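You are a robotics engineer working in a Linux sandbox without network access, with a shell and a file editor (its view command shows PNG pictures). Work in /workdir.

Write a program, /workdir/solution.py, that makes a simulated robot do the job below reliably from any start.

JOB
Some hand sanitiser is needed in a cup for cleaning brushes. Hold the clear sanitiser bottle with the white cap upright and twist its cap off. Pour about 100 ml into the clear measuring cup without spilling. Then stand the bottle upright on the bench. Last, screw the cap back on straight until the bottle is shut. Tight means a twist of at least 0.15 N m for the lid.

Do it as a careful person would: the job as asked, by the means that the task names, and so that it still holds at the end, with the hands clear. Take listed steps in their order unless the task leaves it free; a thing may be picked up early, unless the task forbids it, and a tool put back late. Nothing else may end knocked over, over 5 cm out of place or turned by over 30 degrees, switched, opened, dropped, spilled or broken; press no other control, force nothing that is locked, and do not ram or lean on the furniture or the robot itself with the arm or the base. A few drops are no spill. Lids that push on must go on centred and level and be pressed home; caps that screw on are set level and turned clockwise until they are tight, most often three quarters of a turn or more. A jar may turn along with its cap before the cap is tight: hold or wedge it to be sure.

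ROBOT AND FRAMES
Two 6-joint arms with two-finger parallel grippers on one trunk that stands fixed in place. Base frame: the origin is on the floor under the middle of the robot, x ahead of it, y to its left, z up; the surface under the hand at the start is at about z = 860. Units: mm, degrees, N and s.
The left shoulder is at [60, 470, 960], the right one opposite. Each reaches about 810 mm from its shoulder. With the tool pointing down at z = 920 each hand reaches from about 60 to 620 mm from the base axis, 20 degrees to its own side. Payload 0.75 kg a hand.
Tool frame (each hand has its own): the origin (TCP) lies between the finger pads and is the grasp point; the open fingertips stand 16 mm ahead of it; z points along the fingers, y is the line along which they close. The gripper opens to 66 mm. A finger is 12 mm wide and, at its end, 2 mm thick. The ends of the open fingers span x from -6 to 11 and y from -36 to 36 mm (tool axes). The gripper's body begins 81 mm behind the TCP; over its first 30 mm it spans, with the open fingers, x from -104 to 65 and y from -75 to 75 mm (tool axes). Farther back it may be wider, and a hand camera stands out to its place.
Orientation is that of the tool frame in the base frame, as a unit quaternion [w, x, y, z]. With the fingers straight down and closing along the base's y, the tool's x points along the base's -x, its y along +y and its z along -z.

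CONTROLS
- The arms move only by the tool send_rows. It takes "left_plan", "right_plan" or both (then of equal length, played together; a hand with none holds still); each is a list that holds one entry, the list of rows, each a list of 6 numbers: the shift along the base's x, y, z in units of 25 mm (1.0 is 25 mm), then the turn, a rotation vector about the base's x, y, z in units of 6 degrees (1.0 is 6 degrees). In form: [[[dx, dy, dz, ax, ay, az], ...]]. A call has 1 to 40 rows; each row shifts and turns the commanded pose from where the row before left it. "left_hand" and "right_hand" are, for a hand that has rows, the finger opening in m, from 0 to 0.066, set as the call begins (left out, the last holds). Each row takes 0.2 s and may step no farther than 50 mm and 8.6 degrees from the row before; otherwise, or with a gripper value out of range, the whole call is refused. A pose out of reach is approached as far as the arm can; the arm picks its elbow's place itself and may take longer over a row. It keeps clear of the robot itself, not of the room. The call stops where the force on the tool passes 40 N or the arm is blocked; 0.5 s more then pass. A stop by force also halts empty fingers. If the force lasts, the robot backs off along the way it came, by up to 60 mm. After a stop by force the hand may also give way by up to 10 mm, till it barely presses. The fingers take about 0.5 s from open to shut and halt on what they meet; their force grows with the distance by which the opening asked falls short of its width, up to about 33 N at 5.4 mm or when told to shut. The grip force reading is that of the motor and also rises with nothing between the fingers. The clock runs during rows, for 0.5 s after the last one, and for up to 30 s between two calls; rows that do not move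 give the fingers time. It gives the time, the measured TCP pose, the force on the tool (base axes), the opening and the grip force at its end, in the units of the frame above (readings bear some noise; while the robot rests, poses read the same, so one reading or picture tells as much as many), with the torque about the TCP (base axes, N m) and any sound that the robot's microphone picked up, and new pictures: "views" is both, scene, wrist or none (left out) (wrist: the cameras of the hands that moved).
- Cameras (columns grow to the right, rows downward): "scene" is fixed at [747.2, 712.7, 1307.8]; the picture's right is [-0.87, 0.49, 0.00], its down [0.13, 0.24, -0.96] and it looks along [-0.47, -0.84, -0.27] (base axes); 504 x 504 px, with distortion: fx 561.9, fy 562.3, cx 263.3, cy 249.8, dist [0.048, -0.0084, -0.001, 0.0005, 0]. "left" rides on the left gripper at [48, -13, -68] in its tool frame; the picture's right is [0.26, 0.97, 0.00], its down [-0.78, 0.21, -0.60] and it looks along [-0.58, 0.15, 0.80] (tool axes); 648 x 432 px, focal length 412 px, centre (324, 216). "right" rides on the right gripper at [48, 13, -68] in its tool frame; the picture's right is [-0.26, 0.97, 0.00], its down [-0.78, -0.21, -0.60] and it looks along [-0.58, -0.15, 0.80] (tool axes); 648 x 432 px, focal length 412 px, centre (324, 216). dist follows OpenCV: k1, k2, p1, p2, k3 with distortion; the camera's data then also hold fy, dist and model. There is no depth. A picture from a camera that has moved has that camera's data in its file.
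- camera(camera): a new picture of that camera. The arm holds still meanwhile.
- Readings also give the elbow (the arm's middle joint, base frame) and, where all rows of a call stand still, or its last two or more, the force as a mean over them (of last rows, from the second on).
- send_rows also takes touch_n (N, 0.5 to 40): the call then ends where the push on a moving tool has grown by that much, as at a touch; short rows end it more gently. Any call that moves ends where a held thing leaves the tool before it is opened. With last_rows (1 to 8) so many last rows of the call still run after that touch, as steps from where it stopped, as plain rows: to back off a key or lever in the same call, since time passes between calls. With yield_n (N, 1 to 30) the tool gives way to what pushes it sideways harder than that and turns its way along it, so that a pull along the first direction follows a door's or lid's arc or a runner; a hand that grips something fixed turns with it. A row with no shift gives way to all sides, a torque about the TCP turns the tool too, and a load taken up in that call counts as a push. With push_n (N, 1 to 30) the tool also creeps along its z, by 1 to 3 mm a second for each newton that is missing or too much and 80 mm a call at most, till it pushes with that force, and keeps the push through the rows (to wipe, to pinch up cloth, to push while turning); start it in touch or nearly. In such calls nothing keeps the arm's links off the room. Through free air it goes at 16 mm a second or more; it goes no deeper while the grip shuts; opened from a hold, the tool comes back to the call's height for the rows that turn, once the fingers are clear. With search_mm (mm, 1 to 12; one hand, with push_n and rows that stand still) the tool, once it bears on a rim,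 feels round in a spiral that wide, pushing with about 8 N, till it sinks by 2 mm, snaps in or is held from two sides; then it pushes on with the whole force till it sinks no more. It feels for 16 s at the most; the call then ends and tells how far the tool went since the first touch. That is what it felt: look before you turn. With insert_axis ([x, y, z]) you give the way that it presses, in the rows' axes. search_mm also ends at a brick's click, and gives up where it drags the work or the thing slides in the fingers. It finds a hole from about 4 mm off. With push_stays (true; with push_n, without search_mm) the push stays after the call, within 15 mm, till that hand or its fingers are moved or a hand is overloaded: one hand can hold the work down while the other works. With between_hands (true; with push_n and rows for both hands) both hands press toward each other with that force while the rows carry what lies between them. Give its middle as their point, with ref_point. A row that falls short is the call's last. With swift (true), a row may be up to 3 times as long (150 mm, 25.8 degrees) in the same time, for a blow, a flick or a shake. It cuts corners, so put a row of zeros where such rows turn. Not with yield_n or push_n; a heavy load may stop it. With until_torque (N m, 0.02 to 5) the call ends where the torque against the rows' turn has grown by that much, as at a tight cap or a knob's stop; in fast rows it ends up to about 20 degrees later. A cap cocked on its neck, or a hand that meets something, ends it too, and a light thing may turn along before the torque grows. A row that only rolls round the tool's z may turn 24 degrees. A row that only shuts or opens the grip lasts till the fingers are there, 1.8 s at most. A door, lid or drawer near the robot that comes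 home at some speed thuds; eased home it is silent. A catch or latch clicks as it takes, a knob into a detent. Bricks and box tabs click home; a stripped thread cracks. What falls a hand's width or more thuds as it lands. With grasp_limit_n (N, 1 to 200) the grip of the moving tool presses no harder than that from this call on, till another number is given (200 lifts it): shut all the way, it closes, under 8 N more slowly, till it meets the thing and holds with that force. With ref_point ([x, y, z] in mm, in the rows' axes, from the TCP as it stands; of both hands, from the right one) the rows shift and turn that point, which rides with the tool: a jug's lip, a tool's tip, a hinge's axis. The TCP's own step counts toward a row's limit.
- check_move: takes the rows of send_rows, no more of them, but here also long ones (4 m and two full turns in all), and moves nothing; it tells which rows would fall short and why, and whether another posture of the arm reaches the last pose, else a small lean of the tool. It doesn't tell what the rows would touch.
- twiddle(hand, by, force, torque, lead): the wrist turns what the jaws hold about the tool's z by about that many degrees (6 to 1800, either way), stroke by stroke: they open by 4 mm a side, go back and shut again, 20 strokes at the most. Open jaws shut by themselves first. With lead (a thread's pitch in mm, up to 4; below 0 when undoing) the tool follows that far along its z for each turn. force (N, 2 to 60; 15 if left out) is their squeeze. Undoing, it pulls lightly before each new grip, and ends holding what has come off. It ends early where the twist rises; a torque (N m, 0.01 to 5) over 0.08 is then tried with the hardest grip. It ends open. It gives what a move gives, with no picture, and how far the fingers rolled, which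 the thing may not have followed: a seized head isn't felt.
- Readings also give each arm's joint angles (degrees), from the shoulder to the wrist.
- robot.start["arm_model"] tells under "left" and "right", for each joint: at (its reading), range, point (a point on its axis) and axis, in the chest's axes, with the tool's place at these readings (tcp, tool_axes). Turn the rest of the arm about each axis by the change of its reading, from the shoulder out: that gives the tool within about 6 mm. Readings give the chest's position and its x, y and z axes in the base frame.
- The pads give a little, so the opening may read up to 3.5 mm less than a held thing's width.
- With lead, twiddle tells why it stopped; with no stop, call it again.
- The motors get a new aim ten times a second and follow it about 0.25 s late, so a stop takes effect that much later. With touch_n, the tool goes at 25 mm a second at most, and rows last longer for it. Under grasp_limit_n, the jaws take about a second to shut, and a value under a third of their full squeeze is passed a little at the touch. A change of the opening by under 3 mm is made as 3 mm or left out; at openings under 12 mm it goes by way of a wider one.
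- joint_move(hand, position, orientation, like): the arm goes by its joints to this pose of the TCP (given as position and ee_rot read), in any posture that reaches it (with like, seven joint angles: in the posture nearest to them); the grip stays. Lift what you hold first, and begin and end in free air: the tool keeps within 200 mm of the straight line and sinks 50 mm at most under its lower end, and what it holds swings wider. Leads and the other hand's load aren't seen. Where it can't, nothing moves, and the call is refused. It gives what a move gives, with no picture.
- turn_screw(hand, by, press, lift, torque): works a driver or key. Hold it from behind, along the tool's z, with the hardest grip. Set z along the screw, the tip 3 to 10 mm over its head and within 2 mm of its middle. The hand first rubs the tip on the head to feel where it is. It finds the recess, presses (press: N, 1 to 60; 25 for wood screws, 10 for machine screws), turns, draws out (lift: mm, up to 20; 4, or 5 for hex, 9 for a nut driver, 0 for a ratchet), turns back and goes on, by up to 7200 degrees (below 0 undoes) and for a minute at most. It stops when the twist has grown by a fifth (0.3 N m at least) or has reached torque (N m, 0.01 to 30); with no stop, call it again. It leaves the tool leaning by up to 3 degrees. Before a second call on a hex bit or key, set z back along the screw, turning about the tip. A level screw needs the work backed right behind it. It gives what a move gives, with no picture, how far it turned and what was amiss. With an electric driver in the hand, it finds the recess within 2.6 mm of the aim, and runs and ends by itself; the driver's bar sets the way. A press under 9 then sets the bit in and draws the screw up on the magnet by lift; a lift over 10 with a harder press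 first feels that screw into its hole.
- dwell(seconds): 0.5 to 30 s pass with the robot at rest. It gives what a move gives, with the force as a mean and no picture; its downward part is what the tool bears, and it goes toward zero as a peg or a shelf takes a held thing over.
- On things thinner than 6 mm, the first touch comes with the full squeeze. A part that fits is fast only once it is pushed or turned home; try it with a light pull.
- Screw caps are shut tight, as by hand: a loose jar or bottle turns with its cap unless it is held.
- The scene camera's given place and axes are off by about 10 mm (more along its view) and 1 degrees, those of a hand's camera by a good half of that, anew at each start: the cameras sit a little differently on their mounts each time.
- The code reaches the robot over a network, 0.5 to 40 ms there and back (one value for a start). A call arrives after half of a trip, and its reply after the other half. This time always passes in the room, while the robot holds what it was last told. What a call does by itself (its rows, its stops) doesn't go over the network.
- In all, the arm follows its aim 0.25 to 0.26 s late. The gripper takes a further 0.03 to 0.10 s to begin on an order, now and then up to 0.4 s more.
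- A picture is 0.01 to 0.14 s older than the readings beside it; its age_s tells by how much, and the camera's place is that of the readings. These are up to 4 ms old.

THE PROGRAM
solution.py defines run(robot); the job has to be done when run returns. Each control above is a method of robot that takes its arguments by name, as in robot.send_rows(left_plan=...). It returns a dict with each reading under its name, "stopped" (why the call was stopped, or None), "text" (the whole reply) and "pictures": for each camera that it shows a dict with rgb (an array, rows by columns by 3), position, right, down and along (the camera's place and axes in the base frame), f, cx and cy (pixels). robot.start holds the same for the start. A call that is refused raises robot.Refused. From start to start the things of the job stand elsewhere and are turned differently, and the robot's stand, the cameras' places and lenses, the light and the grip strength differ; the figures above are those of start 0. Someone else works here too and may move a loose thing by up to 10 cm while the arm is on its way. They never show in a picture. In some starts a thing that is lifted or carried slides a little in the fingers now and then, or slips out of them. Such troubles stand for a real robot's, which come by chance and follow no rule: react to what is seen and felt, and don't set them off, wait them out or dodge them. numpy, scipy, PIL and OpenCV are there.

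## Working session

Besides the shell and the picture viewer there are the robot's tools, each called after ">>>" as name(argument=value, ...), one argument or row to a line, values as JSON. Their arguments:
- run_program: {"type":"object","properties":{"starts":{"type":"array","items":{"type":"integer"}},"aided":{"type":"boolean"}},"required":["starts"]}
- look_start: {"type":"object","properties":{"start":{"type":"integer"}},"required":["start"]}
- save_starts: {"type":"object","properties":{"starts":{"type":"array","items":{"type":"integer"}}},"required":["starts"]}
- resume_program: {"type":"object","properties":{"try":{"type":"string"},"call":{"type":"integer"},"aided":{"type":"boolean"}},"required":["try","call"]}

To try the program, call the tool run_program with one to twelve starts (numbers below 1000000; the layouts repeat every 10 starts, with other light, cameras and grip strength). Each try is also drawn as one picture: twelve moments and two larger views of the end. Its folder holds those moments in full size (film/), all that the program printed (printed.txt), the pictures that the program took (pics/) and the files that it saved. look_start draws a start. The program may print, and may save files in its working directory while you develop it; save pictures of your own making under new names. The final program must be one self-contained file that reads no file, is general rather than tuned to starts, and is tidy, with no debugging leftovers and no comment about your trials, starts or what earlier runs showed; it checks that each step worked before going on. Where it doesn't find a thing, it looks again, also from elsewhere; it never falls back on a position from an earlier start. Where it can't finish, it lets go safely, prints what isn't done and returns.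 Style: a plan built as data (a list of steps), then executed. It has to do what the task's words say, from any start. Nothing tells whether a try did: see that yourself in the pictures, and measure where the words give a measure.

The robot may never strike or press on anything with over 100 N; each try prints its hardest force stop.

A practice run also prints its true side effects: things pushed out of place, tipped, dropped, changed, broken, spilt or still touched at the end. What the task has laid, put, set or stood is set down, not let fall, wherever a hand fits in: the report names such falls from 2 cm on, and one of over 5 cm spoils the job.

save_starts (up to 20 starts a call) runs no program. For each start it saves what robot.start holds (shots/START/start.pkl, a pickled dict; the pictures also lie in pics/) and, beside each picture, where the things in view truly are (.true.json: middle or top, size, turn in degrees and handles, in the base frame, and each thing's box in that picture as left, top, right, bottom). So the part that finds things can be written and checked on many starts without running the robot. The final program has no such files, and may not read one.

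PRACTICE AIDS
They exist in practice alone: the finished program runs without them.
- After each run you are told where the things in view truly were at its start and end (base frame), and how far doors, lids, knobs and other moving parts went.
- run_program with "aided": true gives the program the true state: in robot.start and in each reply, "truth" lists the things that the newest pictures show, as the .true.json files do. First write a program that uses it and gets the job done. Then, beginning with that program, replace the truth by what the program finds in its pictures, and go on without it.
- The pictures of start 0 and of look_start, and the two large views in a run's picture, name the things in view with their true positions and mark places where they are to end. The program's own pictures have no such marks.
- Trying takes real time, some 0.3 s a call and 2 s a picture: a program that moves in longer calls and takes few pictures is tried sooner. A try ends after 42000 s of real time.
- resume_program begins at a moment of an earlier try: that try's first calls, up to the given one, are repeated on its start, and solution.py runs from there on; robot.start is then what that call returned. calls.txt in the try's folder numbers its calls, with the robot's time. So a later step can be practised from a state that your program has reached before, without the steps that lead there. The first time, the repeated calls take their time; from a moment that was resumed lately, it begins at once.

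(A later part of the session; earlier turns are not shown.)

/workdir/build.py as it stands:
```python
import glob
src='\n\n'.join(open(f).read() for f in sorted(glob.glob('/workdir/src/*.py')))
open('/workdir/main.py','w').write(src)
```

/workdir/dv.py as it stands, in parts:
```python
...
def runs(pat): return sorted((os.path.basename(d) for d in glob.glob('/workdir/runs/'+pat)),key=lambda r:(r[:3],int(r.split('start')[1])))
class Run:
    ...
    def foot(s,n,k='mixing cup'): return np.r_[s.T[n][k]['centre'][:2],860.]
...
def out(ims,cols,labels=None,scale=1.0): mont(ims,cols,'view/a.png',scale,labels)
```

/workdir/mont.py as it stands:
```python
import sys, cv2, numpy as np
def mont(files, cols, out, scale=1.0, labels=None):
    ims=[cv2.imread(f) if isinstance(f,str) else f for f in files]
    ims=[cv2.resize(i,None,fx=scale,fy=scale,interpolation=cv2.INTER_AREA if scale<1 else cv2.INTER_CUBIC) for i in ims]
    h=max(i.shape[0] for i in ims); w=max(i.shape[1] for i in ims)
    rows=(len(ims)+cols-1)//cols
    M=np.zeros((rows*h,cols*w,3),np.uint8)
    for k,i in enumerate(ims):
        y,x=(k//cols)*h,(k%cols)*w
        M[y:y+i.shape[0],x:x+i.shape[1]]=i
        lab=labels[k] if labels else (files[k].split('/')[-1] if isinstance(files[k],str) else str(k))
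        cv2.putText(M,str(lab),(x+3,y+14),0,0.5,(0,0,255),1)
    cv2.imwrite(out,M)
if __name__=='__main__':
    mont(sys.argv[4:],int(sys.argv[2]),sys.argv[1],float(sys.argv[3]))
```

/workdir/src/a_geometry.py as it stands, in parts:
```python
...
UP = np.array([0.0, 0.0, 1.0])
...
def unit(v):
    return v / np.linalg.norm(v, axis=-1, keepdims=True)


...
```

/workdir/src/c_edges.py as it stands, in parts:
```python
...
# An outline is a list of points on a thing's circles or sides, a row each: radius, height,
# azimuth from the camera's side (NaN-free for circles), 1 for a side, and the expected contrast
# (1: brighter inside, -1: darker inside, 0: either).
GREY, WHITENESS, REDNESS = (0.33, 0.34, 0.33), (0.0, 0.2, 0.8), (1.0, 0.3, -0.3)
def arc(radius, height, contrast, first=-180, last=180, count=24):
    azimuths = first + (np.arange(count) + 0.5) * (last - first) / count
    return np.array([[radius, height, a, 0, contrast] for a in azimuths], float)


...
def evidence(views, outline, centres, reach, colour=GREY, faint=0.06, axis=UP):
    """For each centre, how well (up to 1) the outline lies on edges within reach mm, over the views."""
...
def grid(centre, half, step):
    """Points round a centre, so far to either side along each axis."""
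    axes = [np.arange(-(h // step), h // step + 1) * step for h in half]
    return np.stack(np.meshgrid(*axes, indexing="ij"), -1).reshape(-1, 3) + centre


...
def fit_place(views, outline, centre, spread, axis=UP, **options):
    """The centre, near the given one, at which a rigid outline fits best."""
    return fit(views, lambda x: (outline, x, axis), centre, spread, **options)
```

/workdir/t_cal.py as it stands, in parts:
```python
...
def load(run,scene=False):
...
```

```bash
cd /workdir && cat src/e_plan.py; cat harness.py; cat dv.py
```

```text
# ---------------------------------------------------------------- choosing hands, headings and places

GRIP_HEIGHT = 100.0  # of the holding hand's TCP over the bottle's foot
CAP_GRIP = 3.0  # of the other hand's TCP over the cap's top
STAND_OFF = 90.0
LOW_CARRY, HIGH_CARRY = 35.0, 135.0
WOUND_UP = 160.0  # roll of the tool at either end of a stroke on the cap

# Tilt of the bottle, and how far its lip then is before the cup's middle and over the cup's rim.
POUR_PATH = np.array([[0, 85, 118], [30, 35, 98], [50, 15, 68], [70, 12, 44], [85, 12, 32], [105, 10, 27]], float)

# Balls (x, y, z, radius in the tool's frame) that cover a hand, and the bottle in it.
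HAND_BALLS = np.array(
    [[0, s * y, z, r] for s in (-1, 1) for y, z, r in ((35, 8, 9), (40, -18, 14), (50, -48, 20), (53, -78, 22))]
    + [[46, 0, -78, 30]]
    + [[x, y, z, 33] for x in (-72, -20, 33) for y in (-45, 0, 45) for z in (-112, -155)], float)
BOTTLE_BALLS = np.array([[x, 0, 0, BOTTLE_RADIUS] for x in (80, 45, 10, -25)], float)


def arm_balls(hand, q, laden=False):
    points, _, tool = chain(hand, q)
    local = np.r_[HAND_BALLS, BOTTLE_BALLS] if laden else HAND_BALLS
    links = np.r_[np.linspace(points[1], points[2], 4), np.linspace(points[2], points[3], 5)[1:]]
    return np.r_[np.c_[tool.to_world(local[:, :3]), local[:, 3]], np.c_[links, np.full(len(links), 48.0)]]


def way_of(hand, poses):
    """Joint angles along a way of tool poses, or None where the arm cannot follow it smoothly."""
    way = []
    for pose in poses:
        q = joints_for(hand, pose, way[-1] if way else None)
        if joint_room(q) < 6 or q[2] < 28 or abs(q[4]) < 14 or way and np.abs(q - way[-1]).max() > 50:
            return None
        way.append(q)
    return way


def balls_along(hand, poses, laden=False):
    way = way_of(hand, poses)
    return None if way is None else np.concatenate([arm_balls(hand, q, laden) for q in way])


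def room_to_things(balls, things):
    """Least distance from balls to upright cylinders (x, y, radius, top) and to the bench."""
    if balls is None:
        return -np.inf
    things = np.reshape(things, (-1, 4))
    beside = np.linalg.norm(balls[:, None, :2] - things[:, :2], axis=2) - things[:, 2]
    above = balls[:, None, 2] - things[:, 3]
    distance = np.hypot(np.maximum(beside, 0), np.maximum(above, 0)) - balls[:, 3:]
    return distance.min(initial=1e3)


def room_between(a, b):
    if a is None or b is None:
        return -np.inf
    return (spatial.distance.cdist(a[:, :3], b[:, :3]) - a[:, 3:] - b[:, 3]).min()


def cramped(room, enough=40.0):
    """Cost of having only so much room."""
    return np.inf if room < 6 else max(0.0, enough - room) ** 2 / 20


def bottle_at(foot):
    return [foot[0], foot[1], BOTTLE_RADIUS, BENCH + SHUT_HEIGHT]


def cup_at(foot):
    return [foot[0], foot[1], CUP_RADIUS, BENCH + CUP_HEIGHT]


def radial(hand, point):
    return heading_of(point - SHOULDER[hand])


def holding(foot, heading):
    """The level tool round a standing bottle."""
    return Pose(foot + UP * GRIP_HEIGHT, tool_axes(heading, 0))


def over_cap(hand, top, roll=0.0):
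    """The tool straight down on a cap whose top is there."""
    return Pose(top + UP * CAP_GRIP, tool_axes(radial(hand, top), 90, roll))


def approach(grip):
    """From above and behind to a standing bottle."""
    behind = grip.shifted(-grip.R[:, 2] * STAND_OFF)
    return [behind.shifted(UP * 160), behind, grip]


def carry(hand, start, end, things):
    """The cheaper of the low and the high way between two poses with the bottle, and its cost."""
    options = []
    for height, extra in ((LOW_CARRY, 0), (HIGH_CARRY, 60)):
        z = BENCH + GRIP_HEIGHT + height
        way = [start] + [pose.shifted(UP * max(0, z - pose.p[2])) for pose in (start, end)] + [end]
        balls = balls_along(hand, [start] + densify(way, 40, 12), laden=True)
        options.append((cramped(room_to_things(balls, things)) + extra + np.linalg.norm(end.p - start.p) / 40, way[1:]))
    return min(options, key=lambda option: option[0])


def pouring(cup, heading, side, tilt, in_hand=None):
    """The tool's pose that tips the bottle to one side of its heading, with the lip over the cup."""
    in_hand = in_hand or holding(np.zeros(3), 0).inverse()
    forwards = toward(heading + 90 * side)
    before, over = (np.interp(tilt, POUR_PATH[:, 0], POUR_PATH[:, k]) for k in (1, 2))
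    tipped = turn(np.cross(UP, forwards) * tilt)
    level = tool_axes(heading, 0)
    R = tipped @ align(level @ in_hand.R[:, 2], UP) @ level
    mouth = cup - forwards * before + UP * (CUP_HEIGHT + over) - tipped @ forwards * MOUTH_RADIUS
    return Pose(mouth - R @ in_hand.to_world(UP * BOTTLE_HEIGHT), R)


def pour_way(cup, heading, side):
    return [pouring(cup, heading, side, tilt) for tilt in range(0, 106, 15)]


def strain(hand, pose):
    """Cost of a stretched arm or an awkward wrist."""
    q = joints_for(hand, pose)
    return 0.002 * q[3] ** 2 + 0.02 * max(0, 55 - q[2]) ** 2 + 0.05 * max(0, 30 - abs(q[4])) ** 2


def best(options, count=1):
    """The cheapest of (cost, ...) tuples, those that cannot be done left out."""
    return sorted((option for option in options if np.isfinite(option[0])), key=lambda option: option[0])[:count]


def grip_options(hand, foot, things):
    for heading in radial(hand, foot) + np.arange(-48, 49, 8):
        way = approach(holding(foot, heading))
        cost = cramped(room_to_things(balls_along(hand, way[:1] + densify(way, 45)), things))
        if np.isfinite(cost):
            yield cost + strain(hand, way[-1]), heading


def pour_options(hand, cup, things):
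    for heading in radial(hand, cup) + np.arange(-48, 49, 8):
        for side in (-1, 1):
            way = pour_way(cup, heading, side)
            cost = cramped(room_to_things(balls_along(hand, way, laden=True), things))
            if np.isfinite(cost):
                yield cost + strain(hand, way[0]) + strain(hand, way[-2]), heading, side


def spot_options(hand, things, spots):
    """Places where this hand can hold the bottle while the other one reaches the cap from above."""
    for spot in spots:
        top = over_cap(OTHER[hand], spot + UP * SHUT_HEIGHT)
        above = balls_along(OTHER[hand], [top.shifted(UP * 60), top])
        cost = cramped(room_to_things(above, things)) + cramped(room_to_things(np.array([[*spot, 40]]), things))
        if np.isfinite(cost):
            for own, heading in best(grip_options(hand, spot, things)):
                yield cost + own + strain(OTHER[hand], top), spot, heading


def choose_hands(bottle, cup, others, spots):
    """Which hand takes the bottle and along what heading, and where and how it holds it for the other."""
    things, plans = [cup_at(cup), *others], []
    for hand in SIDE:
        grips, pours = best(grip_options(hand, bottle, things), 3), best(pour_options(hand, cup, others), 6)
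        for spot_cost, spot, heading in best(spot_options(hand, things, spots), 8) if grips and pours else []:
            held = holding(spot, heading)
            fetch = best((cost + carry(hand, holding(bottle, h), held, things)[0], h) for cost, h in grips)
            pour = best((cost + carry(hand, held, pouring(cup, h, s, 0), things)[0],) for cost, h, s in pours)
            if fetch and pour:
                plans.append((spot_cost + fetch[0][0] + pour[0][0], hand, fetch[0][1], spot, heading))
    if not best(plans):
        raise Trouble("neither hand has a clear way to the bottle and the cup")
    return best(plans)[0][1:]


def viewpoint(camera, target, heading, pitch, distance, roll=0.0, row=0.0):
    """The tool's pose that puts the target so far from the camera, row (a tangent) under the picture's middle."""
    R = tool_axes(heading, pitch, roll)
    return Pose(target - R @ camera.to_world(unit(np.array([0, row, 1.0])) * distance), R)


def watch_options(hand, camera, cup, busy, things, row=0.0):
    """Poses from which this hand's camera sees the cup past the other arm, whose balls are busy."""
    target = cup + UP * 60
    for heading in radial(hand, cup) + np.arange(-60, 61, 15):
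        for pitch, distance in ((60, 280), (50, 360), (60, 360), (50, 450)):
            pose = viewpoint(camera, target, heading, pitch - 60 * abs(row), distance, 0, row)
            balls = balls_along(hand, [pose.shifted(UP * 80), pose])
            sight = np.c_[np.linspace(pose.to_world(camera.p), cup + UP * 20, 10), np.full(10, 15.0)]
            cost = cramped(room_to_things(balls, things)) + cramped(room_between(balls, busy), 60)
            cost += cramped(room_between(sight, busy), 30)
            if np.isfinite(cost):
                yield cost + strain(hand, pose) + distance / 10, pose


def choose_pour(hand, camera, start, cup, others, row=0.0):
    """Heading and side to pour from, and the pose from which the other hand, with that camera, watches."""
    things, options = [cup_at(cup), *others], []
    for cost, heading, side in best(pour_options(hand, cup, others), 12):
        cost += carry(hand, start, pouring(cup, heading, side, 0), things)[0]
        busy = np.r_[balls_along(hand, [start], True), balls_along(hand, pour_way(cup, heading, side)[::2], True)]
        for watch_cost, watch in best(watch_options(OTHER[hand], camera, cup, busy, things, row)):
            options.append((cost + watch_cost, heading, side, watch))
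    if not best(options):
        raise Trouble("there is no clear way to pour into the cup and watch it")
    return best(options)[0][1:]
"""Dev harness: records calls to log.pkl (streamed), stdout to out.txt; can replay a log up to a call and go on live."""
import os
os.environ['OMP_NUM_THREADS']=os.environ['OPENBLAS_NUM_THREADS']='1'
import sys,pickle,shutil,traceback,time,cv2,numpy as np
cv2.setNumThreads(1)
np.set_printoptions(precision=1,suppress=True,linewidth=200)
def pack(r):
    r=dict(r); r['pictures']={c:{**p,'rgb':cv2.imencode('.png',np.ascontiguousarray(p['rgb']),[cv2.IMWRITE_PNG_COMPRESSION,1])[1]} for c,p in r.get('pictures',{}).items()}; return r
def unpack(r):
    r=dict(r); r['pictures']={c:{**p,'rgb':cv2.imdecode(p['rgb'],1)} for c,p in r.get('pictures',{}).items()}; return r
def read(run):
    out=[]
    with open(run if run.endswith('.pkl') else f'/workdir/runs/{run}/log.pkl','rb') as f:
        while True:
            try: out.append(pickle.load(f))
            except (EOFError,pickle.UnpicklingError): return out
class EndOfLog(BaseException): pass
class Refused(Exception): pass
class Tap:
    def __init__(s,robot,old=None,upto=None,save=True):
        s._r=robot; s._old=old; s._upto=(len(old)-1 if upto is None else upto) if old else 0; s.n=0
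        s.Refused=robot.Refused if robot else Refused
        s.start=unpack(old[0][2]) if old else robot.start
        s._f=open('log.pkl','wb') if save else None; s._w('start',{},pack(s.start)); s.truth={}; s._t(s.start)
    def _w(s,*x):
        if s._f: pickle.dump(x,s._f); s._f.flush()
    def _t(s,r):
        for t in r.get('truth') or []:
            if t['name'] in('sanitiser bottle','lid','mixing cup'):
                k=t['name']; old=s.truth.get(k)
                if k=='lid' and t['size'][0]>40: continue
                if k=='mixing cup' and t['yaw']==90 and (old is None or np.hypot(*np.subtract(old['centre'],t['centre'])[:2])>30): continue
                s.truth[k]=t
    def __getattr__(s,name):
        if name.startswith('_'): raise AttributeError(name)
        def call(**kw):
            s.n+=1
            if s.n<=s._upto:
                n,k,p=s._old[s.n]
                if n!=name: raise EndOfLog(f'replay out of step at {s.n}: {n} vs {name}')
                s._w(n,k,p)
                if 'refused' in p: raise s.Refused(p['refused'])
                r=unpack(p)
            else:
                if s._r is None: raise EndOfLog('end')
                try: r=getattr(s._r,name)(**kw)
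                except s.Refused as e: s._w(name,kw,{'refused':str(e)}); print('REFUSED',name,e); raise
                s._w(name,kw,pack(r))
            s._t(r)
            extra=[l for l in r['text'].split('\n') if not l.startswith(('left_','right_','chest','t: ','taken','truth')) and 'joints allow' not in l and l.strip()]
            if extra: print(f'   [{s.n} {name} t={r.get("t")}]',' | '.join(extra)[:400])
            return r
        return call
def run(robot,fn,old=None,upto=None):
    shutil.copy('/workdir/main.py','main_copy.py')
    out=sys.stdout; sys.stdout=open('out.txt','w',buffering=1); t=time.time()
    tap=Tap(robot,read(old) if old else None,upto)
    try: fn(tap)
    except BaseException: traceback.print_exc(file=sys.stdout); print('EXC',traceback.format_exc()[-150:],file=out)
    print('real %.0f s cpu %.0f s calls %d'%(time.time()-t,time.process_time(),tap.n)); sys.stdout.close(); sys.stdout=out
"""dev: load a run's log, calibrate from its survey, give calibrated Views."""
import harness,pickle,os,glob
from main import *
from mont import mont
np.set_printoptions(precision=1,suppress=True,linewidth=200)
def runs(pat): return sorted((os.path.basename(d) for d in glob.glob('/workdir/runs/'+pat)),key=lambda r:(r[:3],int(r.split('start')[1])))
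class Run:
    def __init__(s,run,ncal=18):
        s.name=run; s.L=harness.read(run); s.rig=Rig(type('R',(),{'start':harness.unpack(s.L[0][2])})); s.nows=[]; now=None; s.T=[]; tap=harness.Tap.__new__(harness.Tap); tap.__dict__['truth']={}
        for name,kw,r in s.L:
            if 'left_position' in r: now=r
            s.nows.append(now); tap._t(r); s.T.append(dict(tap.truth))
        f=f'/workdir/runs/{run}/cal.pkl'; C=s.cal=s.rig.calibration
        s.survey=[s.view(n,c) for n in range(ncal+1) for c in s.L[n][2].get('pictures',{}) if c!='scene']
        if os.path.exists(f):
            C.errors,C.free,C.points,st,s.good=pickle.load(open(f,'rb'))
            for v,k in zip(s.survey,st): v.stray=k; v.free=C.free[v.hand]; C.place(v)
        else:
            C.add(s.survey); s.good=C.solve(); pickle.dump((C.errors,C.free,C.points,[v.stray for v in s.survey],s.good),open(f,'wb'))
    def at(s,n): s.rig.now=s.nows[n]; return s.rig
    def cams(s,cam): return [n for n,(_,_,r) in enumerate(s.L) if cam in r.get('pictures',{})]
    def tags(s,tag): return [int(l.split()[0]) for l in open(f'/workdir/runs/{s.name}/out.txt') if l[0].isdigit() and l.split(' ',1)[1].startswith(tag+' ')]
    def last(s,n,cam): return max(k for k in s.cams(cam) if k<=n)
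    def view(s,n,c=None):
        P=harness.unpack(s.L[n][2])['pictures']; c=c or list(P)[0]; rig=s.at(n)
        if c=='scene': return View(c,P[c],None)
        v=View(c,P[c],rig.joints(c)); v.free=rig.calibration.free.get(c,v.free); rig.calibration.place(v); return v
    def foot(s,n,k='mixing cup'): return np.r_[s.T[n][k]['centre'][:2],860.]
def crop(v,centre,w,h,out=3.0,img=None):
    """Upright virtual view centred on a point: w x h mm at `out` px per mm."""
    d=centre-v.pose.p; z=unit(d); x=unit(np.cross(z,UP)); y=np.cross(z,x)
    gx,gy=np.meshgrid((np.arange(int(w*out))-w*out/2)/out,(np.arange(int(h*out))-h*out/2)/out)
    p=v.project(centre+gx[...,None]*x+gy[...,None]*y).astype(np.float32)
    return cv2.remap(v.rgb if img is None else img,p[...,0],p[...,1],cv2.INTER_CUBIC)[:,:,::-1].copy()
def seen(v,p,m=0):
    x,y=v.project(p); return m<=x<648-m and m<=y<432-m and v.free[int(y),int(x)]>0
def out(ims,cols,labels=None,scale=1.0): mont(ims,cols,'view/a.png',scale,labels)
```

```bash
cd /workdir && cat exp1.py | head -60; echo ------; cat exp2.py; echo ------; cat t7.py; echo -----; cat t5.py; nproc; free -g
```

```text
from main import *
SURVEY=[(350,-430,1190,90,90,-5),(360,-340,1170,-15,70,-80),(210,-320,1210,-5,85,-80),(310,-350,1180,75,35,90),(280,-200,1210,50,85,70),(240,-160,1180,65,70,70)]
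def mirrored(h,s):
    k=SIDE[h]; return Pose([s[0],s[1]*k,s[2]],tool_axes(s[3]*k,s[4],s[5]*k))
def jpath(rig,h,T,n=None):
    q0=joints_for(h,rig.pose(h),rig.joints(h)); q1=joints_for(h,T); n=math.ceil(np.abs(q1-q0).max()/6)
    return [forward(h,q0+(q1-q0)*k/n) for k in range(1,n+1)]
def survey(rig):
    for h in SIDE: rig.calibration.add(View(h,rig.now['pictures'][h],rig.joints(h),rig.gap(h)))
    for s in SURVEY:
        rig.follow({h:jpath(rig,h,mirrored(h,s)) for h in SIDE},shift=45,rotation=8,rest=4)
        for h in SIDE: rig.look(h)
    n=rig.calibration.solve(); print('cal',n,np.round(rig.calibration.errors[:24],2).tolist())
def run(robot):
    rig=Rig(robot); T=robot.truth
    def say(tag,*hs):
        print(robot.n,tag,'t',rig.now['t'],[(k[:4],v['centre'],v['yaw'],v['tilt']) for k,v in T.items()],*[(h,rig.gap(h),rig.now[h+'_finger_force'],rig.now[h+'_wrist_force'],rig.now[h+'_wrist_torque']) for h in hs])
    def snap(tag,*cams):
        for c in cams: rig.call('camera',camera=c) if c=='scene' else rig.look(c)
        say(tag,'left','right')
    def st(h,P,**k):
        n=robot.n; ok=rig.settle(h,P,**k); print('  settle',h,ok,robot.n-n,rig.pose(h).step_to(P))
    survey(rig)
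    H,C='right','left'; B=np.r_[T['sanitiser bottle']['centre'][:2],860.]; cup=np.r_[T['mixing cup']['centre'][:2],860.]
    rig.swing(C,Pose([280,260,1180],tool_axes(-40,90)))
    hd=heading_of(B-SHOULDER[H]); G=Pose(B+UP*100+toward(hd)*3,tool_axes(hd,0))
    rig.swing(H,G.shifted(-toward(hd)*130+UP*80))
    rig.go(H,G.shifted(-toward(hd)*90)); st(H,G.shifted(-toward(hd)*90)); snap('pre',H)
    rig.go(H,G.shifted(-toward(hd)*45),shift=10); st(H,G.shifted(-toward(hd)*45)); snap('pre2',H)
    rig.go(H,G,shift=8); st(H,G,within=2); snap('at',H)
    rig.fingers(H,0,6,grasp_limit_n=20); snap('gripped',H,'scene')
    inhand=rig.pose(H).inverse()*Pose(B)
    W=np.array([320,80,860.]); GW=Pose(W,about_z(heading_of(W-SHOULDER[H])-hd))*inhand.inverse()
    rig.go(H,rig.pose(H).shifted(UP*25),shift=8); snap('lifted','scene')
    rig.go(H,GW.shifted(UP*25),shift=15); st(H,GW.shifted(UP*10)); snap('over W','scene')
    for k in range(4):
        rig.go(H,GW.shifted(UP*(4-4*k)),shift=3,rest=2); print('  z',rig.pose(H).p[2]-GW.p[2]); snap('down','scene')
    K=Pose(W+UP*184,tool_axes(heading_of(W-SHOULDER[C]),90))
    rig.go(C,*jpath(rig,C,K.shifted(UP*60))); st(C,K.shifted(UP*40)); snap('above cap',C,H)
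    rig.go(C,K,shift=8); st(C,K); snap('at cap',C,H,'scene')
    rig.fingers(H,0,3,grasp_limit_n=200)
    rig.fingers(C,0,5); snap('cap gripped',C,'scene')
    for k in range(5):
        r=rig.call('twiddle',hand=C,by=-360,force=30,lead=-3); snap('twiddled','scene'); print(rig.pose(C).step_to(K),rig.joints(C))
        if rig.gap(C)<30: break
    K1=rig.pose(C); snap('off',C)
    rig.go(C,K1.shifted(UP*30),shift=5); snap('cap up',C,H,'scene')
    rig.go(C,Pose([250,330,1200],K1.R)); snap('cap away',C,H)
    rig.go(H,GW.shifted(UP*25),shift=8)
    hp=heading_of(cup-SHOULDER[H])-20; side=-1; u=toward(hp); pd=np.cross(u,UP)*side
    R0=about_z(hp-hd)
    def pour(th):
        d=np.interp(th,[0,30,50,70,85,100],[85,35,15,12,12,10]); z=np.interp(th,[0,30,50,70,85,100],[110,92,65,42,30,25])
        R=turn(u*side*th); lip=R@(UP*178+pd*12)
        return Pose(cup-pd*d+UP*(95+z)-lip,R@R0)*inhand.inverse()
    for th in range(0,100,15): print(th,pour(th).p,joints_for(H,pour(th)))
    rig.go(H,pour(0),shift=15); rig.go(H,*[pour(t) for t in range(5,61,5)]); st(H,pour(60)); snap('60',H,'scene')
    for th in (66,70,73,76,79,82,85):
        rig.go(H,pour(th),rotation=1.5,rest=5); P=rig.pose(H)*inhand; print('  tilt',th,angle_between(P.R[:,2],UP),P.to_world([0,0,178])-cup); snap('pour',H,'scene')
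    rig.call('dwell',seconds=3); snap('pour','scene')
------
from main import *
from exp1 import survey,mirrored,jpath
from t5 import SPOTS,LAY
import t5,os
def run(robot):
    rig=Rig(robot); T=robot.truth; S=int(os.getcwd().split('start')[-1])
    CAM={h:rig.read_pose(h).inverse()*View(h,rig.now['pictures'][h],rig.joints(h),66).read for h in SIDE}
    def say(tag):
        print(robot.n,tag,'t',rig.now['t'],*[(k[:3],*[int(x) for x in v['centre']],int(v['yaw']),v['tilt']) for k,v in T.items() if k[0]!='m'],*[(h[0],np.round(rig.pose(h).p,1).tolist(),rig.gap(h),rig.now[h+'_wrist_force'][2],rig.now[h+'_wrist_torque'][2]) for h in (H,C)])
    def snap(tag,*cams):
        for c in cams: rig.call('camera',camera=c)
        say(tag)
    def st(h,P,**k):
        n=robot.n; ok=rig.settle(h,P,**k); print('  settle',h,ok,robot.n-n,rig.pose(h).step_to(P))
    foot=lambda k:np.r_[T[k]['centre'][:2],860.]
    survey(rig)
    cwd=os.getcwd(); os.chdir('/workdir'); O=t5.others(S%10); os.chdir(cwd)
    B,K=foot('sanitiser bottle'),foot('mixing cup')
    H,g,W,hw=choose_hands(B,K,O,SPOTS); C=OTHER[H]; print(H,g,W,hw,B,K)
    park=mirrored(C,(280,-330,1190,35,90,0))
    rig.swing(C,park)
    A=approach(holding(B,g)); rig.swing(H,A[0]); rig.go(H,A[1],rest=2); snap('pre',H,'scene')
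    if np.linalg.norm(foot('sanitiser bottle')-B)>3:
        print('MOVED'); B=foot('sanitiser bottle'); A=approach(holding(B,g)); rig.go(H,rig.pose(H).shifted(UP*120),*A[:2])
    st(H,A[1],within=2); rig.go(H,A[2],shift=12); st(H,A[2],within=2,tries=2); snap('at',H)
    rig.fingers(H,0,5); snap('gripped',H,'scene')
    def things(): return [cup_at(foot('mixing cup'))]+O
    def stand():
        G=holding(W,hw); way=carry(H,rig.pose(H),G,things())[1]
        rig.go(H,way[0],shift=12); snap('lifted',H,'scene')
        rig.go(H,way[1],shift=20); rig.go(H,G.shifted(UP*28),shift=12,rest=2); snap('over W',H,'scene')
        r=rig.follow({H:[G.shifted(UP*-15)]},shift=4,touch_n=4); print(r['stopped'],rig.pose(H).step_to(G)); snap('down','scene')
        rig.fingers(H,66,3); snap('released',H,'scene')
        G=holding(foot('sanitiser bottle'),hw); st(H,G,within=2.5,tries=3); rig.fingers(H,0,5); snap('regripped',H,'scene')
    stand()
    top=foot('lid')+UP*181; K0=over_cap(C,top,WOUND_UP)
    rig.swing(C,K0.shifted(UP*70)); rig.go(C,K0.shifted(UP*30),shift=10); st(C,K0.shifted(UP*28),tries=3); snap('above cap',C,H)
    rig.go(C,K0,shift=6); st(C,K0,tries=3); rig.fingers(C,0,5); snap('cap gripped',C,H,'scene')
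    def roll(by,rise,**k):
        P=rig.pose(C); n=math.ceil(abs(by)/8)
        return rig.follow({C:[Pose(P.p+UP*rise*i/n,P.R@about_z(by*i/n)) for i in range(1,n+1)]},rotation=8.2,**k)
    for stroke in range(3):
        for k in range(5):
            roll(-64,0.7); snap('rolled %.0f'%rig.joints(C)[5],'scene')
        P=rig.pose(C); z=T['sanitiser bottle']['centre'][2]
        r=rig.follow({C:[P.shifted(UP*14)]},shift=3,touch_n=5); print(r['stopped']); snap('pulled',C,H,'scene')
        if T['lid']['centre'][2]-T['sanitiser bottle']['centre'][2]>94: break
        rig.go(C,P,shift=4); rig.fingers(C,45,2); rig.go(C,*[Pose(K0.p+UP*3,K0.R@about_z(a)) for a in range(-320,1,8)],rotation=8.2); rig.fingers(C,0,4)
    K1=P; print('cap in hand',K1.step_to(K0))
    rig.go(C,K1.shifted(UP*40),shift=8); snap('cap up',C,H,'scene')
    K=foot('mixing cup'); keep=S%2==1; hp,side,V=choose_pour(H,CAM[C],rig.pose(H),K,O,-0.36 if keep else 0); print('pour',hp,side)
    busy=balls_along(H,pour_way(K,hp,side),True); keep=S%2==1
    if not keep:
        both=np.r_[busy,balls_along(H,densify([rig.pose(H)]+carry(H,rig.pose(H),pouring(K,hp,side,0),things())[1]),True)]
        opts=[]
        for s in SPOTS+[x+[0,300*-SIDE[C],0] for x in SPOTS]:
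            D=over_cap(C,s+UP*16,-WOUND_UP); b=balls_along(C,[D.shifted(UP*200),D.shifted(UP*100),D])
            opts.append((cramped(room_to_things(b,things()))+cramped(room_between(b,balls_along(H,[rig.pose(H)],True)),80)+cramped(room_to_things(both,[[s[0],s[1],14,876]]))+np.linalg.norm(s-W)/20,D))
        D=best(opts)[0][1]; print('cap spot',D.p)
        rig.go(C,D.shifted(UP*210),D.shifted(UP*25),rest=1); snap('cap over bench',C,'scene')
        r=rig.follow({C:[D.shifted(UP*-12)]},shift=4,touch_n=3); print(r['stopped'],rig.pose(C).step_to(D)); snap('cap down',C,'scene')
        rig.fingers(C,66,3); snap('cap let go',C); rig.go(C,D.shifted(UP*60),rest=2); snap('cap left',C,'scene'); rig.go(C,D.shifted(UP*250))
    else: rig.go(C,Pose(park.p,tool_axes(radial(C,park.p),90,-WOUND_UP)))
    print('watch',V.p,V.R[:,2]*100)
    rig.swing(C,V.shifted(UP*80)); rig.go(C,V,rest=3); snap('watch',C)
    if np.linalg.norm(foot('mixing cup')-K)>3: print('CUP MOVED'); K=foot('mixing cup')
    way=carry(H,rig.pose(H),pouring(K,hp,side,0),things())[1]
    rig.go(H,way[0],shift=12); rig.go(H,*way[1:],shift=20,rest=1); snap('by cup',H,C,'scene')
    def pose(t): return pouring(K,hp,side,t)
    def tell():
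        P=rig.pose(H)*holding(np.zeros(3),0).inverse(); print('  tilt %.1f'%angle_between(P.R[:,2],UP),P.to_world([0,0,178])-K)
    rig.go(H,*[pose(t) for t in range(5,31,5)]); rig.go(H,*[pose(t) for t in range(35,56,5)]); st(H,pose(55),within=4,tries=2); tell(); snap('55',H,C,'scene')
    for th in range(58,89,3):
        rig.go(H,pose(th),rotation=1.0,rest=5); tell(); snap('pour',H,C,'scene')
        if th in(76,82): rig.call('dwell',seconds=2); snap('wait',C)
    rig.go(H,*[pose(t) for t in range(85,29,-5)]); rig.go(H,*[pose(t) for t in range(25,-1,-5)],rest=3); snap('back',H,C,'scene')
    rig.go(C,V.shifted(UP*80)); rig.swing(C,Pose(park.p,tool_axes(radial(C,park.p),90,-WOUND_UP)))
    stand()
    if not keep:
        D=over_cap(C,foot('lid')+UP*16,-WOUND_UP)
        rig.go(C,D.shifted(UP*210),D.shifted(UP*40),rest=1); st(C,D.shifted(UP*30),tries=3); snap('over cap',C)
        rig.go(C,D,shift=6); st(C,D,tries=2); rig.fingers(C,0,5); snap('cap taken',C,'scene'); rig.go(C,D.shifted(UP*230))
    top=foot('sanitiser bottle')+UP*181; K0=over_cap(C,top,-WOUND_UP)
    rig.go(C,K0.shifted(UP*65)); rig.go(C,K0.shifted(UP*30),shift=10); st(C,K0.shifted(UP*22),tries=4); snap('cap over',C,H,'scene')
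    r=rig.follow({C:[K0.shifted(UP*-8)]},shift=3,touch_n=3); print(r['stopped'],rig.pose(C).step_to(K0)); snap('cap on',C,H,'scene')
    for stroke in range(3):
        for k in range(5):
            r=roll(64,-0.7,until_torque=0.25); print(r['stopped']); snap('rolled %.0f'%rig.joints(C)[5],'scene')
            if r['stopped']: break
        if r['stopped']: break
        rig.fingers(C,45,2); rig.go(C,*[Pose(K0.p,K0.R@about_z(a)) for a in range(320,-1,-8)],rotation=8.2); rig.fingers(C,0,4)
    snap('tight',C,H)
    rig.fingers(C,66); rig.go(C,rig.pose(C).shifted(UP*70)); snap('end',C,H,'scene')
    rig.fingers(H,66); rig.go(H,rig.pose(H).shifted(-rig.pose(H).R[:,2]*80)); snap('end',H,'scene')
------
from dv import *
import time
CAP=np.r_[arc(13.5,181,1,count=16)]
BOT=np.r_[CAP,arc(27,0,-1,-70,70,8)]
CUP=np.r_[sides((31,15),(39,85),-1,5),arc(40,95,1,-70,70,8),arc(29,0,-1,-60,60,4)]
G=grid([480,0,860],[260,480,0],6)
for r in runs('00[78]_*'):
    R=Run(r); B,K=R.foot(18,'sanitiser bottle'),R.foot(18); t=time.process_time()
    pb=peaks(G,evidence(R.survey,BOT,G,3.5,WHITENESS,0.08),40,2); pc=peaks(G,evidence(R.survey,CUP,G,3.5,GREY,0.06),50,3)
    print(r[-2:],'B',*['%.2f %s'%(s,(p-B)[:2].astype(int)) for s,p in pb],'  K',*['%.2f %s'%(s,(p-K)[:2].astype(int)) for s,p in pc],'%.1fs'%(time.process_time()-t))
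-----
from main import *
import time,json,glob
np.set_printoptions(precision=0,suppress=True)
LAY={0:((448,-17),(377,217)),1:((553,-86),(563,51)),2:((489,-224),(459,133)),3:((350,-19),(310,263)),4:((369,-111),(524,-2)),5:((362,-104),(391,157)),6:((446,4),(593,183)),7:((552,-94),(443,-57)),8:((417,29),(481,225)),9:((388,-99),(430,154))}
def others(s):
    o={}
    for f in glob.glob(f'shots/{s}/pics/*.true.json')+glob.glob(f'shots/{s+10}/pics/*.true.json'):
        for t in json.load(open(f))['things']:
            if 'size' in t and 'centre' in t and t['name'] not in('sanitiser bottle',) and np.hypot(*np.subtract(t['centre'][:2],LAY[s][1]))>5 and np.hypot(*np.subtract(t['centre'][:2],LAY[s][0]))>5:
                o[tuple(t['centre'][:2])]=[*t['centre'][:2],max(t['size'][:2])/2,t['foot_top_z'][1]]
    return list(o.values())
SPOTS=[np.array([x,y,860.]) for x in range(320,441,30) for y in range(-240,241,30)]
if __name__=='__main__':
  for s,(b,c) in LAY.items():
    t=time.process_time(); B,K=np.r_[b,860.],np.r_[c,860.]; O=others(s)
    h,g,W,hw=choose_hands(B,K,O,SPOTS); p=(0,1)
    print(s,h,'grip %.0f'%(g-radial(h,B)),W[:2],'%.0f'%(hw-radial(h,W)),'pour %.0f'%(p[0]-radial(h,K)),p[1],'carry',[round(carry(h,a,b,[cup_at(K)]+O)[0]) for a,b in((holding(B,g),holding(W,hw)),(holding(W,hw),pouring(K,*p,0)))],joints_for(h,pouring(K,*p,85)),len(O),'%.1fs'%(time.process_time()-t))
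2
               total        used        free      shared  buff/cache   available
Mem:               3           0           3           0           0           3
Swap:              0           0           0
```

```bash
cd /workdir && cat lg.py mont.py plot.py && python -c "
from dv import *
R=Run('008_start13')
out([v.rgb[:,:,::-1].copy() for v in R.survey],4,None,0.7)
"; python - <<'E'
import json,glob
for s in range(10):
    o={}
    for f in glob.glob(f'/workdir/shots/{s}/pics/*.true.json')+glob.glob(f'/workdir/shots/{s+10}/pics/*.true.json'):
        for t in json.load(open(f))['things']:
            if 'size' in t and 'centre' in t: o[(t['name'],)+tuple(round(x) for x in t['centre'][:2])]=(t['size'],t.get('foot_top_z'))
    print(s,[(k[0][:14],k[1],k[2],[round(x) for x in v[0]]) for k,v in o.items() if k[0] not in('lid','sanitiser bottle')])
E
```

```text
import sys,harness,cv2,numpy as np
from mont import mont
def pics(run):
    return [(n,c,p) for n,(name,kw,r) in enumerate(harness.read(run)) for c,p in r.get('pictures',{}).items()]
def img(p): return cv2.imdecode(p['rgb'],1)[:,:,::-1].copy()
if __name__=='__main__':
    run,cols,scale=sys.argv[1],int(sys.argv[2]),float(sys.argv[3]); P=pics(run)
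    if len(sys.argv)==4: print(' '.join(f'{n}{c[0]}' for n,c,p in P))
    else:
        want=[int(x) for x in sys.argv[4:]]; P=[x for w in want for x in P if x[0]==w]
        mont([img(p) for n,c,p in P],cols,'view/a.png',scale,[f'{n}{c[0]}' for n,c,p in P])
import sys, cv2, numpy as np
def mont(files, cols, out, scale=1.0, labels=None):
    ims=[cv2.imread(f) if isinstance(f,str) else f for f in files]
    ims=[cv2.resize(i,None,fx=scale,fy=scale,interpolation=cv2.INTER_AREA if scale<1 else cv2.INTER_CUBIC) for i in ims]
    h=max(i.shape[0] for i in ims); w=max(i.shape[1] for i in ims)
    rows=(len(ims)+cols-1)//cols
    M=np.zeros((rows*h,cols*w,3),np.uint8)
    for k,i in enumerate(ims):
        y,x=(k//cols)*h,(k%cols)*w
        M[y:y+i.shape[0],x:x+i.shape[1]]=i
        lab=labels[k] if labels else (files[k].split('/')[-1] if isinstance(files[k],str) else str(k))
        cv2.putText(M,str(lab),(x+3,y+14),0,0.5,(0,0,255),1)
    cv2.imwrite(out,M)
if __name__=='__main__':
    mont(sys.argv[4:],int(sys.argv[2]),sys.argv[1],float(sys.argv[3]))
import cv2,numpy as np
from mont import mont
COL=[(200,0,0),(0,0,220),(0,150,0),(160,0,160),(0,140,200),(120,120,0),(0,0,0),(100,100,255),(255,120,100),(80,200,80)]
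def panel(series,title='',w=430,h=330,lines=False,xr=None,yr=None):
    im=np.full((h,w,3),255,np.uint8); X=np.concatenate([np.ravel(s[0]) for s in series]); Y=np.concatenate([np.ravel(s[1]) for s in series])
    x0,x1=xr or (np.nanmin(X),np.nanmax(X)+1e-9); y0,y1=yr or (np.nanmin(Y),np.nanmax(Y)+1e-9)
    fx=lambda x:int(45+(x-x0)/(x1-x0)*(w-55)); fy=lambda y:int(h-20-(y-y0)/(y1-y0)*(h-40))
    for lo,hi,ax in((x0,x1,0),(y0,y1,1)):
        st=10**np.floor(np.log10((hi-lo)/2)); st*= 1 if (hi-lo)/st<8 else 2 if (hi-lo)/st<16 else 5
        for t in np.arange(np.ceil(lo/st),np.floor(hi/st)+1)*st:
            if ax==0: cv2.line(im,(fx(t),20),(fx(t),h-20),(220,)*3); cv2.putText(im,'%g'%round(t,6),(fx(t)-10,h-5),0,0.38,(0,0,0))
            else: cv2.line(im,(45,fy(t)),(w-10,fy(t)),(220,)*3); cv2.putText(im,'%g'%round(t,6),(2,fy(t)+4),0,0.38,(0,0,0))
    for k,(x,y) in enumerate(series):
        P=[(fx(a),fy(b)) for a,b in zip(x,y) if np.isfinite(b)]
        for p in P: cv2.circle(im,p,1 if lines else 2,COL[k%10],-1)
        if lines and P: cv2.polylines(im,[np.int32(P)],False,COL[k%10])
    cv2.putText(im,title,(50,14),0,0.5,(0,0,0)); return im
def show(panels,cols=3): mont(panels,cols,'view/a.png',1.0,['']*len(panels))
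0 [('mixing cup', 377, 217, [80, 78, 95])]
1 [('mixing cup', 563, 51, [80, 78, 95])]
2 [('mixing cup', 459, 133, [80, 78, 95]), ('mixing cup', 590, 426, [80, 78, 95])]
3 [('mixing cup', 310, 263, [80, 78, 95]), ('mixing cup', 518, 420, [80, 78, 95]), ('cat figure', 646, -469, [92, 60, 148])]
4 [('mixing cup', 524, -2, [80, 78, 95]), ('mixing cup', 540, 398, [80, 78, 95]), ('mixing cup', 600, 278, [80, 78, 95])]
5 [('mixing cup', 391, 157, [80, 78, 95]), ('mixing cup', 434, 370, [80, 78, 95])]
6 [('mixing cup', 593, 183, [80, 78, 95]), ('cat figure', 596, -419, [92, 60, 148])]
7 [('mixing cup', 443, -57, [80, 78, 95])]
8 [('mixing cup', 481, 225, [80, 78, 95]), ('cat figure', 646, -469, [92, 60, 148])]
9 [('mixing cup', 430, 154, [80, 78, 95]), ('mixing cup', 490, 370, [80, 78, 95])]
```

View /workdir/view/a.png

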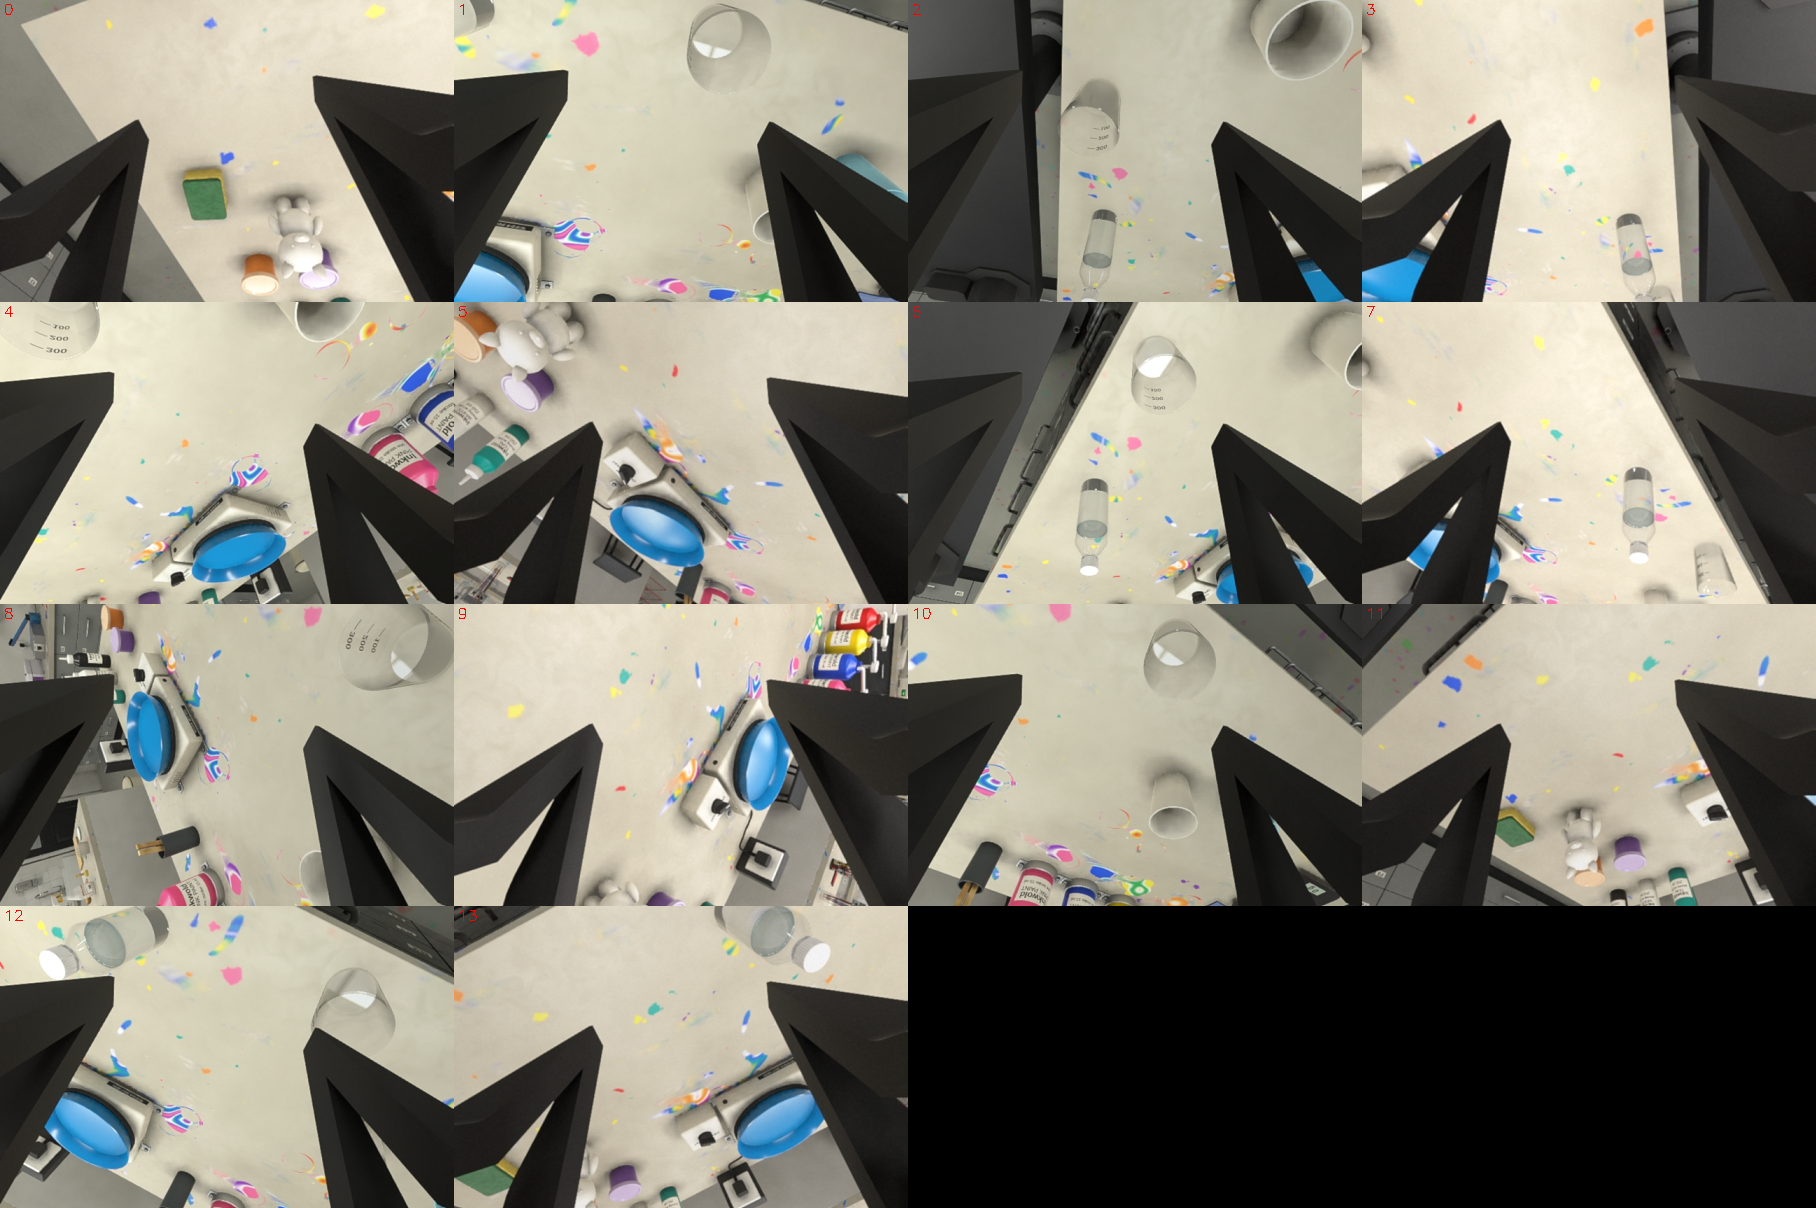

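```bash
cd /workdir
sed -i 's|    return v / np.linalg.norm(v, axis=-1, keepdims=True)|    return v / (np.linalg.norm(v, axis=-1, keepdims=True) + 1e-12)|' src/a_geometry.py
sed -i 's| (NaN-free for circles)||' src/c_edges.py
python build.py
cat > t8.py <<'E'
from dv import *
import time
for r in runs('00[78]_*'):
    R=Run(r); B,K=R.foot(18,'sanitiser bottle'),R.foot(18); P=R.cal.points
    m=(np.abs(P[:,2]-860)<14)&(P[:,0]<800)&(np.abs(P[:,1])<500); Q=P[m]
    A=np.c_[np.ones(len(Q)),(Q[:,0]-450)/100,Q[:,1]/100]; w=np.ones(len(Q))
    for k in range(10):
        c=np.linalg.lstsq(A*w[:,None],(Q[:,2]-860)*w,rcond=None)[0]; e=Q[:,2]-860-A@c; w=1/np.sqrt(1+e**2)
    G=grid(B+UP*181,[12,12,12],2); T=arc(13.5,0,1)
    top=G[np.argmax(evidence(R.survey,T,G,2,WHITENESS,0.08))]
    top,sh=fit_place(R.survey,T,top,[5,5,5],colour=WHITENESS)
    print(r[-2:],len(Q),np.round(c,2).tolist(),'mad %.1f'%np.median(np.abs(e)),'top',top-B-UP*181,'%.2f'%sh,np.round(R.cal.errors[[0,1,2,12,13,14]],1).tolist())
E
python t8.py
```

```text
t0 166 [0.57, -0.05, -0.33] mad 0.8 top [-3.2  2.4 -0. ] 1.00 [0.0, 0.1, 0.0, 0.1, -0.3, 0.3]
t1 130 [-4.15, -0.63, 0.09] mad 0.5 top [ 4.8 -2.9 -4.5] 1.00 [-0.6, 0.5, 0.0, 0.6, 0.3, 0.2]
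t2 131 [0.19, -0.01, -0.22] mad 0.8 top [-7.   0.4  0.2] 0.98 [-0.9, 0.4, -0.2, -0.9, -0.3, 0.2]
t3 157 [-0.43, -0.12, 0.05] mad 0.8 top [-4.  -2.8 -1.1] 1.00 [0.4, 0.2, 0.1, 0.8, -0.1, 0.3]
t6 125 [0.38, 0.14, -0.03] mad 0.5 top [ 1.6 -6.4  0. ] 1.00 [-1.0, -0.2, 0.3, -1.1, -0.1, 0.2]
t7 131 [-0.67, 0.22, 0.53] mad 0.7 top [ 6.   0.5 -1.3] 0.99 [-0.4, -0.0, 0.1, 0.4, 0.3, -0.3]
t4 140 [-2.38, -0.21, -0.09] mad 0.7 top [ 1.2  4.1 -3.3] 1.00 [-0.3, 0.4, 0.3, -0.6, 0.1, 0.2]
t5 162 [-0.46, 0.15, 0.39] mad 0.8 top [ 5.9  1.  -0.4] 0.84 [0.2, 0.1, -0.5, 1.1, 0.4, -0.1]
10 149 [1.73, 0.64, -0.13] mad 0.7 top [-3.2  4.2  1. ] 0.99 [0.2, -0.1, 0.2, 0.3, -0.4, 0.2]
11 112 [-3.93, -0.65, 0.22] mad 0.7 top [ 3.7 -2.7 -4.9] 1.00 [-0.8, 0.5, -0.0, 0.6, 0.3, 0.2]
12 113 [0.86, 0.07, -0.28] mad 0.6 top [-5.9  0.6  1. ] 0.99 [-0.8, 0.1, 0.1, -1.1, -0.4, 0.2]
13 140 [0.33, 0.2, 0.27] mad 0.7 top [-4.9 -2.3 -0.6] 1.00 [0.3, 0.0, 0.2, 1.0, -0.2, 0.4]
14 166 [-2.3, -0.33, -0.49] mad 0.6 top [ 0.1  3.  -2.4] 1.00 [-0.5, 0.5, 0.1, -0.6, -0.1, 0.4]
15 166 [1.11, 0.27, 0.33] mad 0.9 top [7.2 2.  0.5] 0.91 [0.4, -0.0, -0.4, 1.2, 0.2, -0.0]
16 102 [1.12, 0.09, 0.02] mad 0.8 top [ 2.5 -6.6  0.4] 1.00 [-1.0, -0.4, 0.4, -1.3, -0.2, 0.2]
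17 146 [0.58, 0.13, -0.03] mad 0.9 top [ 3.4 -1.  -0.5] 1.00 [-0.5, 0.1, 0.0, 0.3, 0.1, -0.1]
18 134 [2.61, 0.65, 0.23] mad 0.7 top [ 2.2 -5.7  2.1] 1.00 [-0.3, -0.4, -0.1, -0.4, -0.1, 0.0]
19 167 [-0.87, -0.01, -0.02] mad 0.7 top [ 7.3  0.8 -1. ] 0.98 [-0.5, -0.1, 0.5, 0.2, 0.2, -0.4]
```

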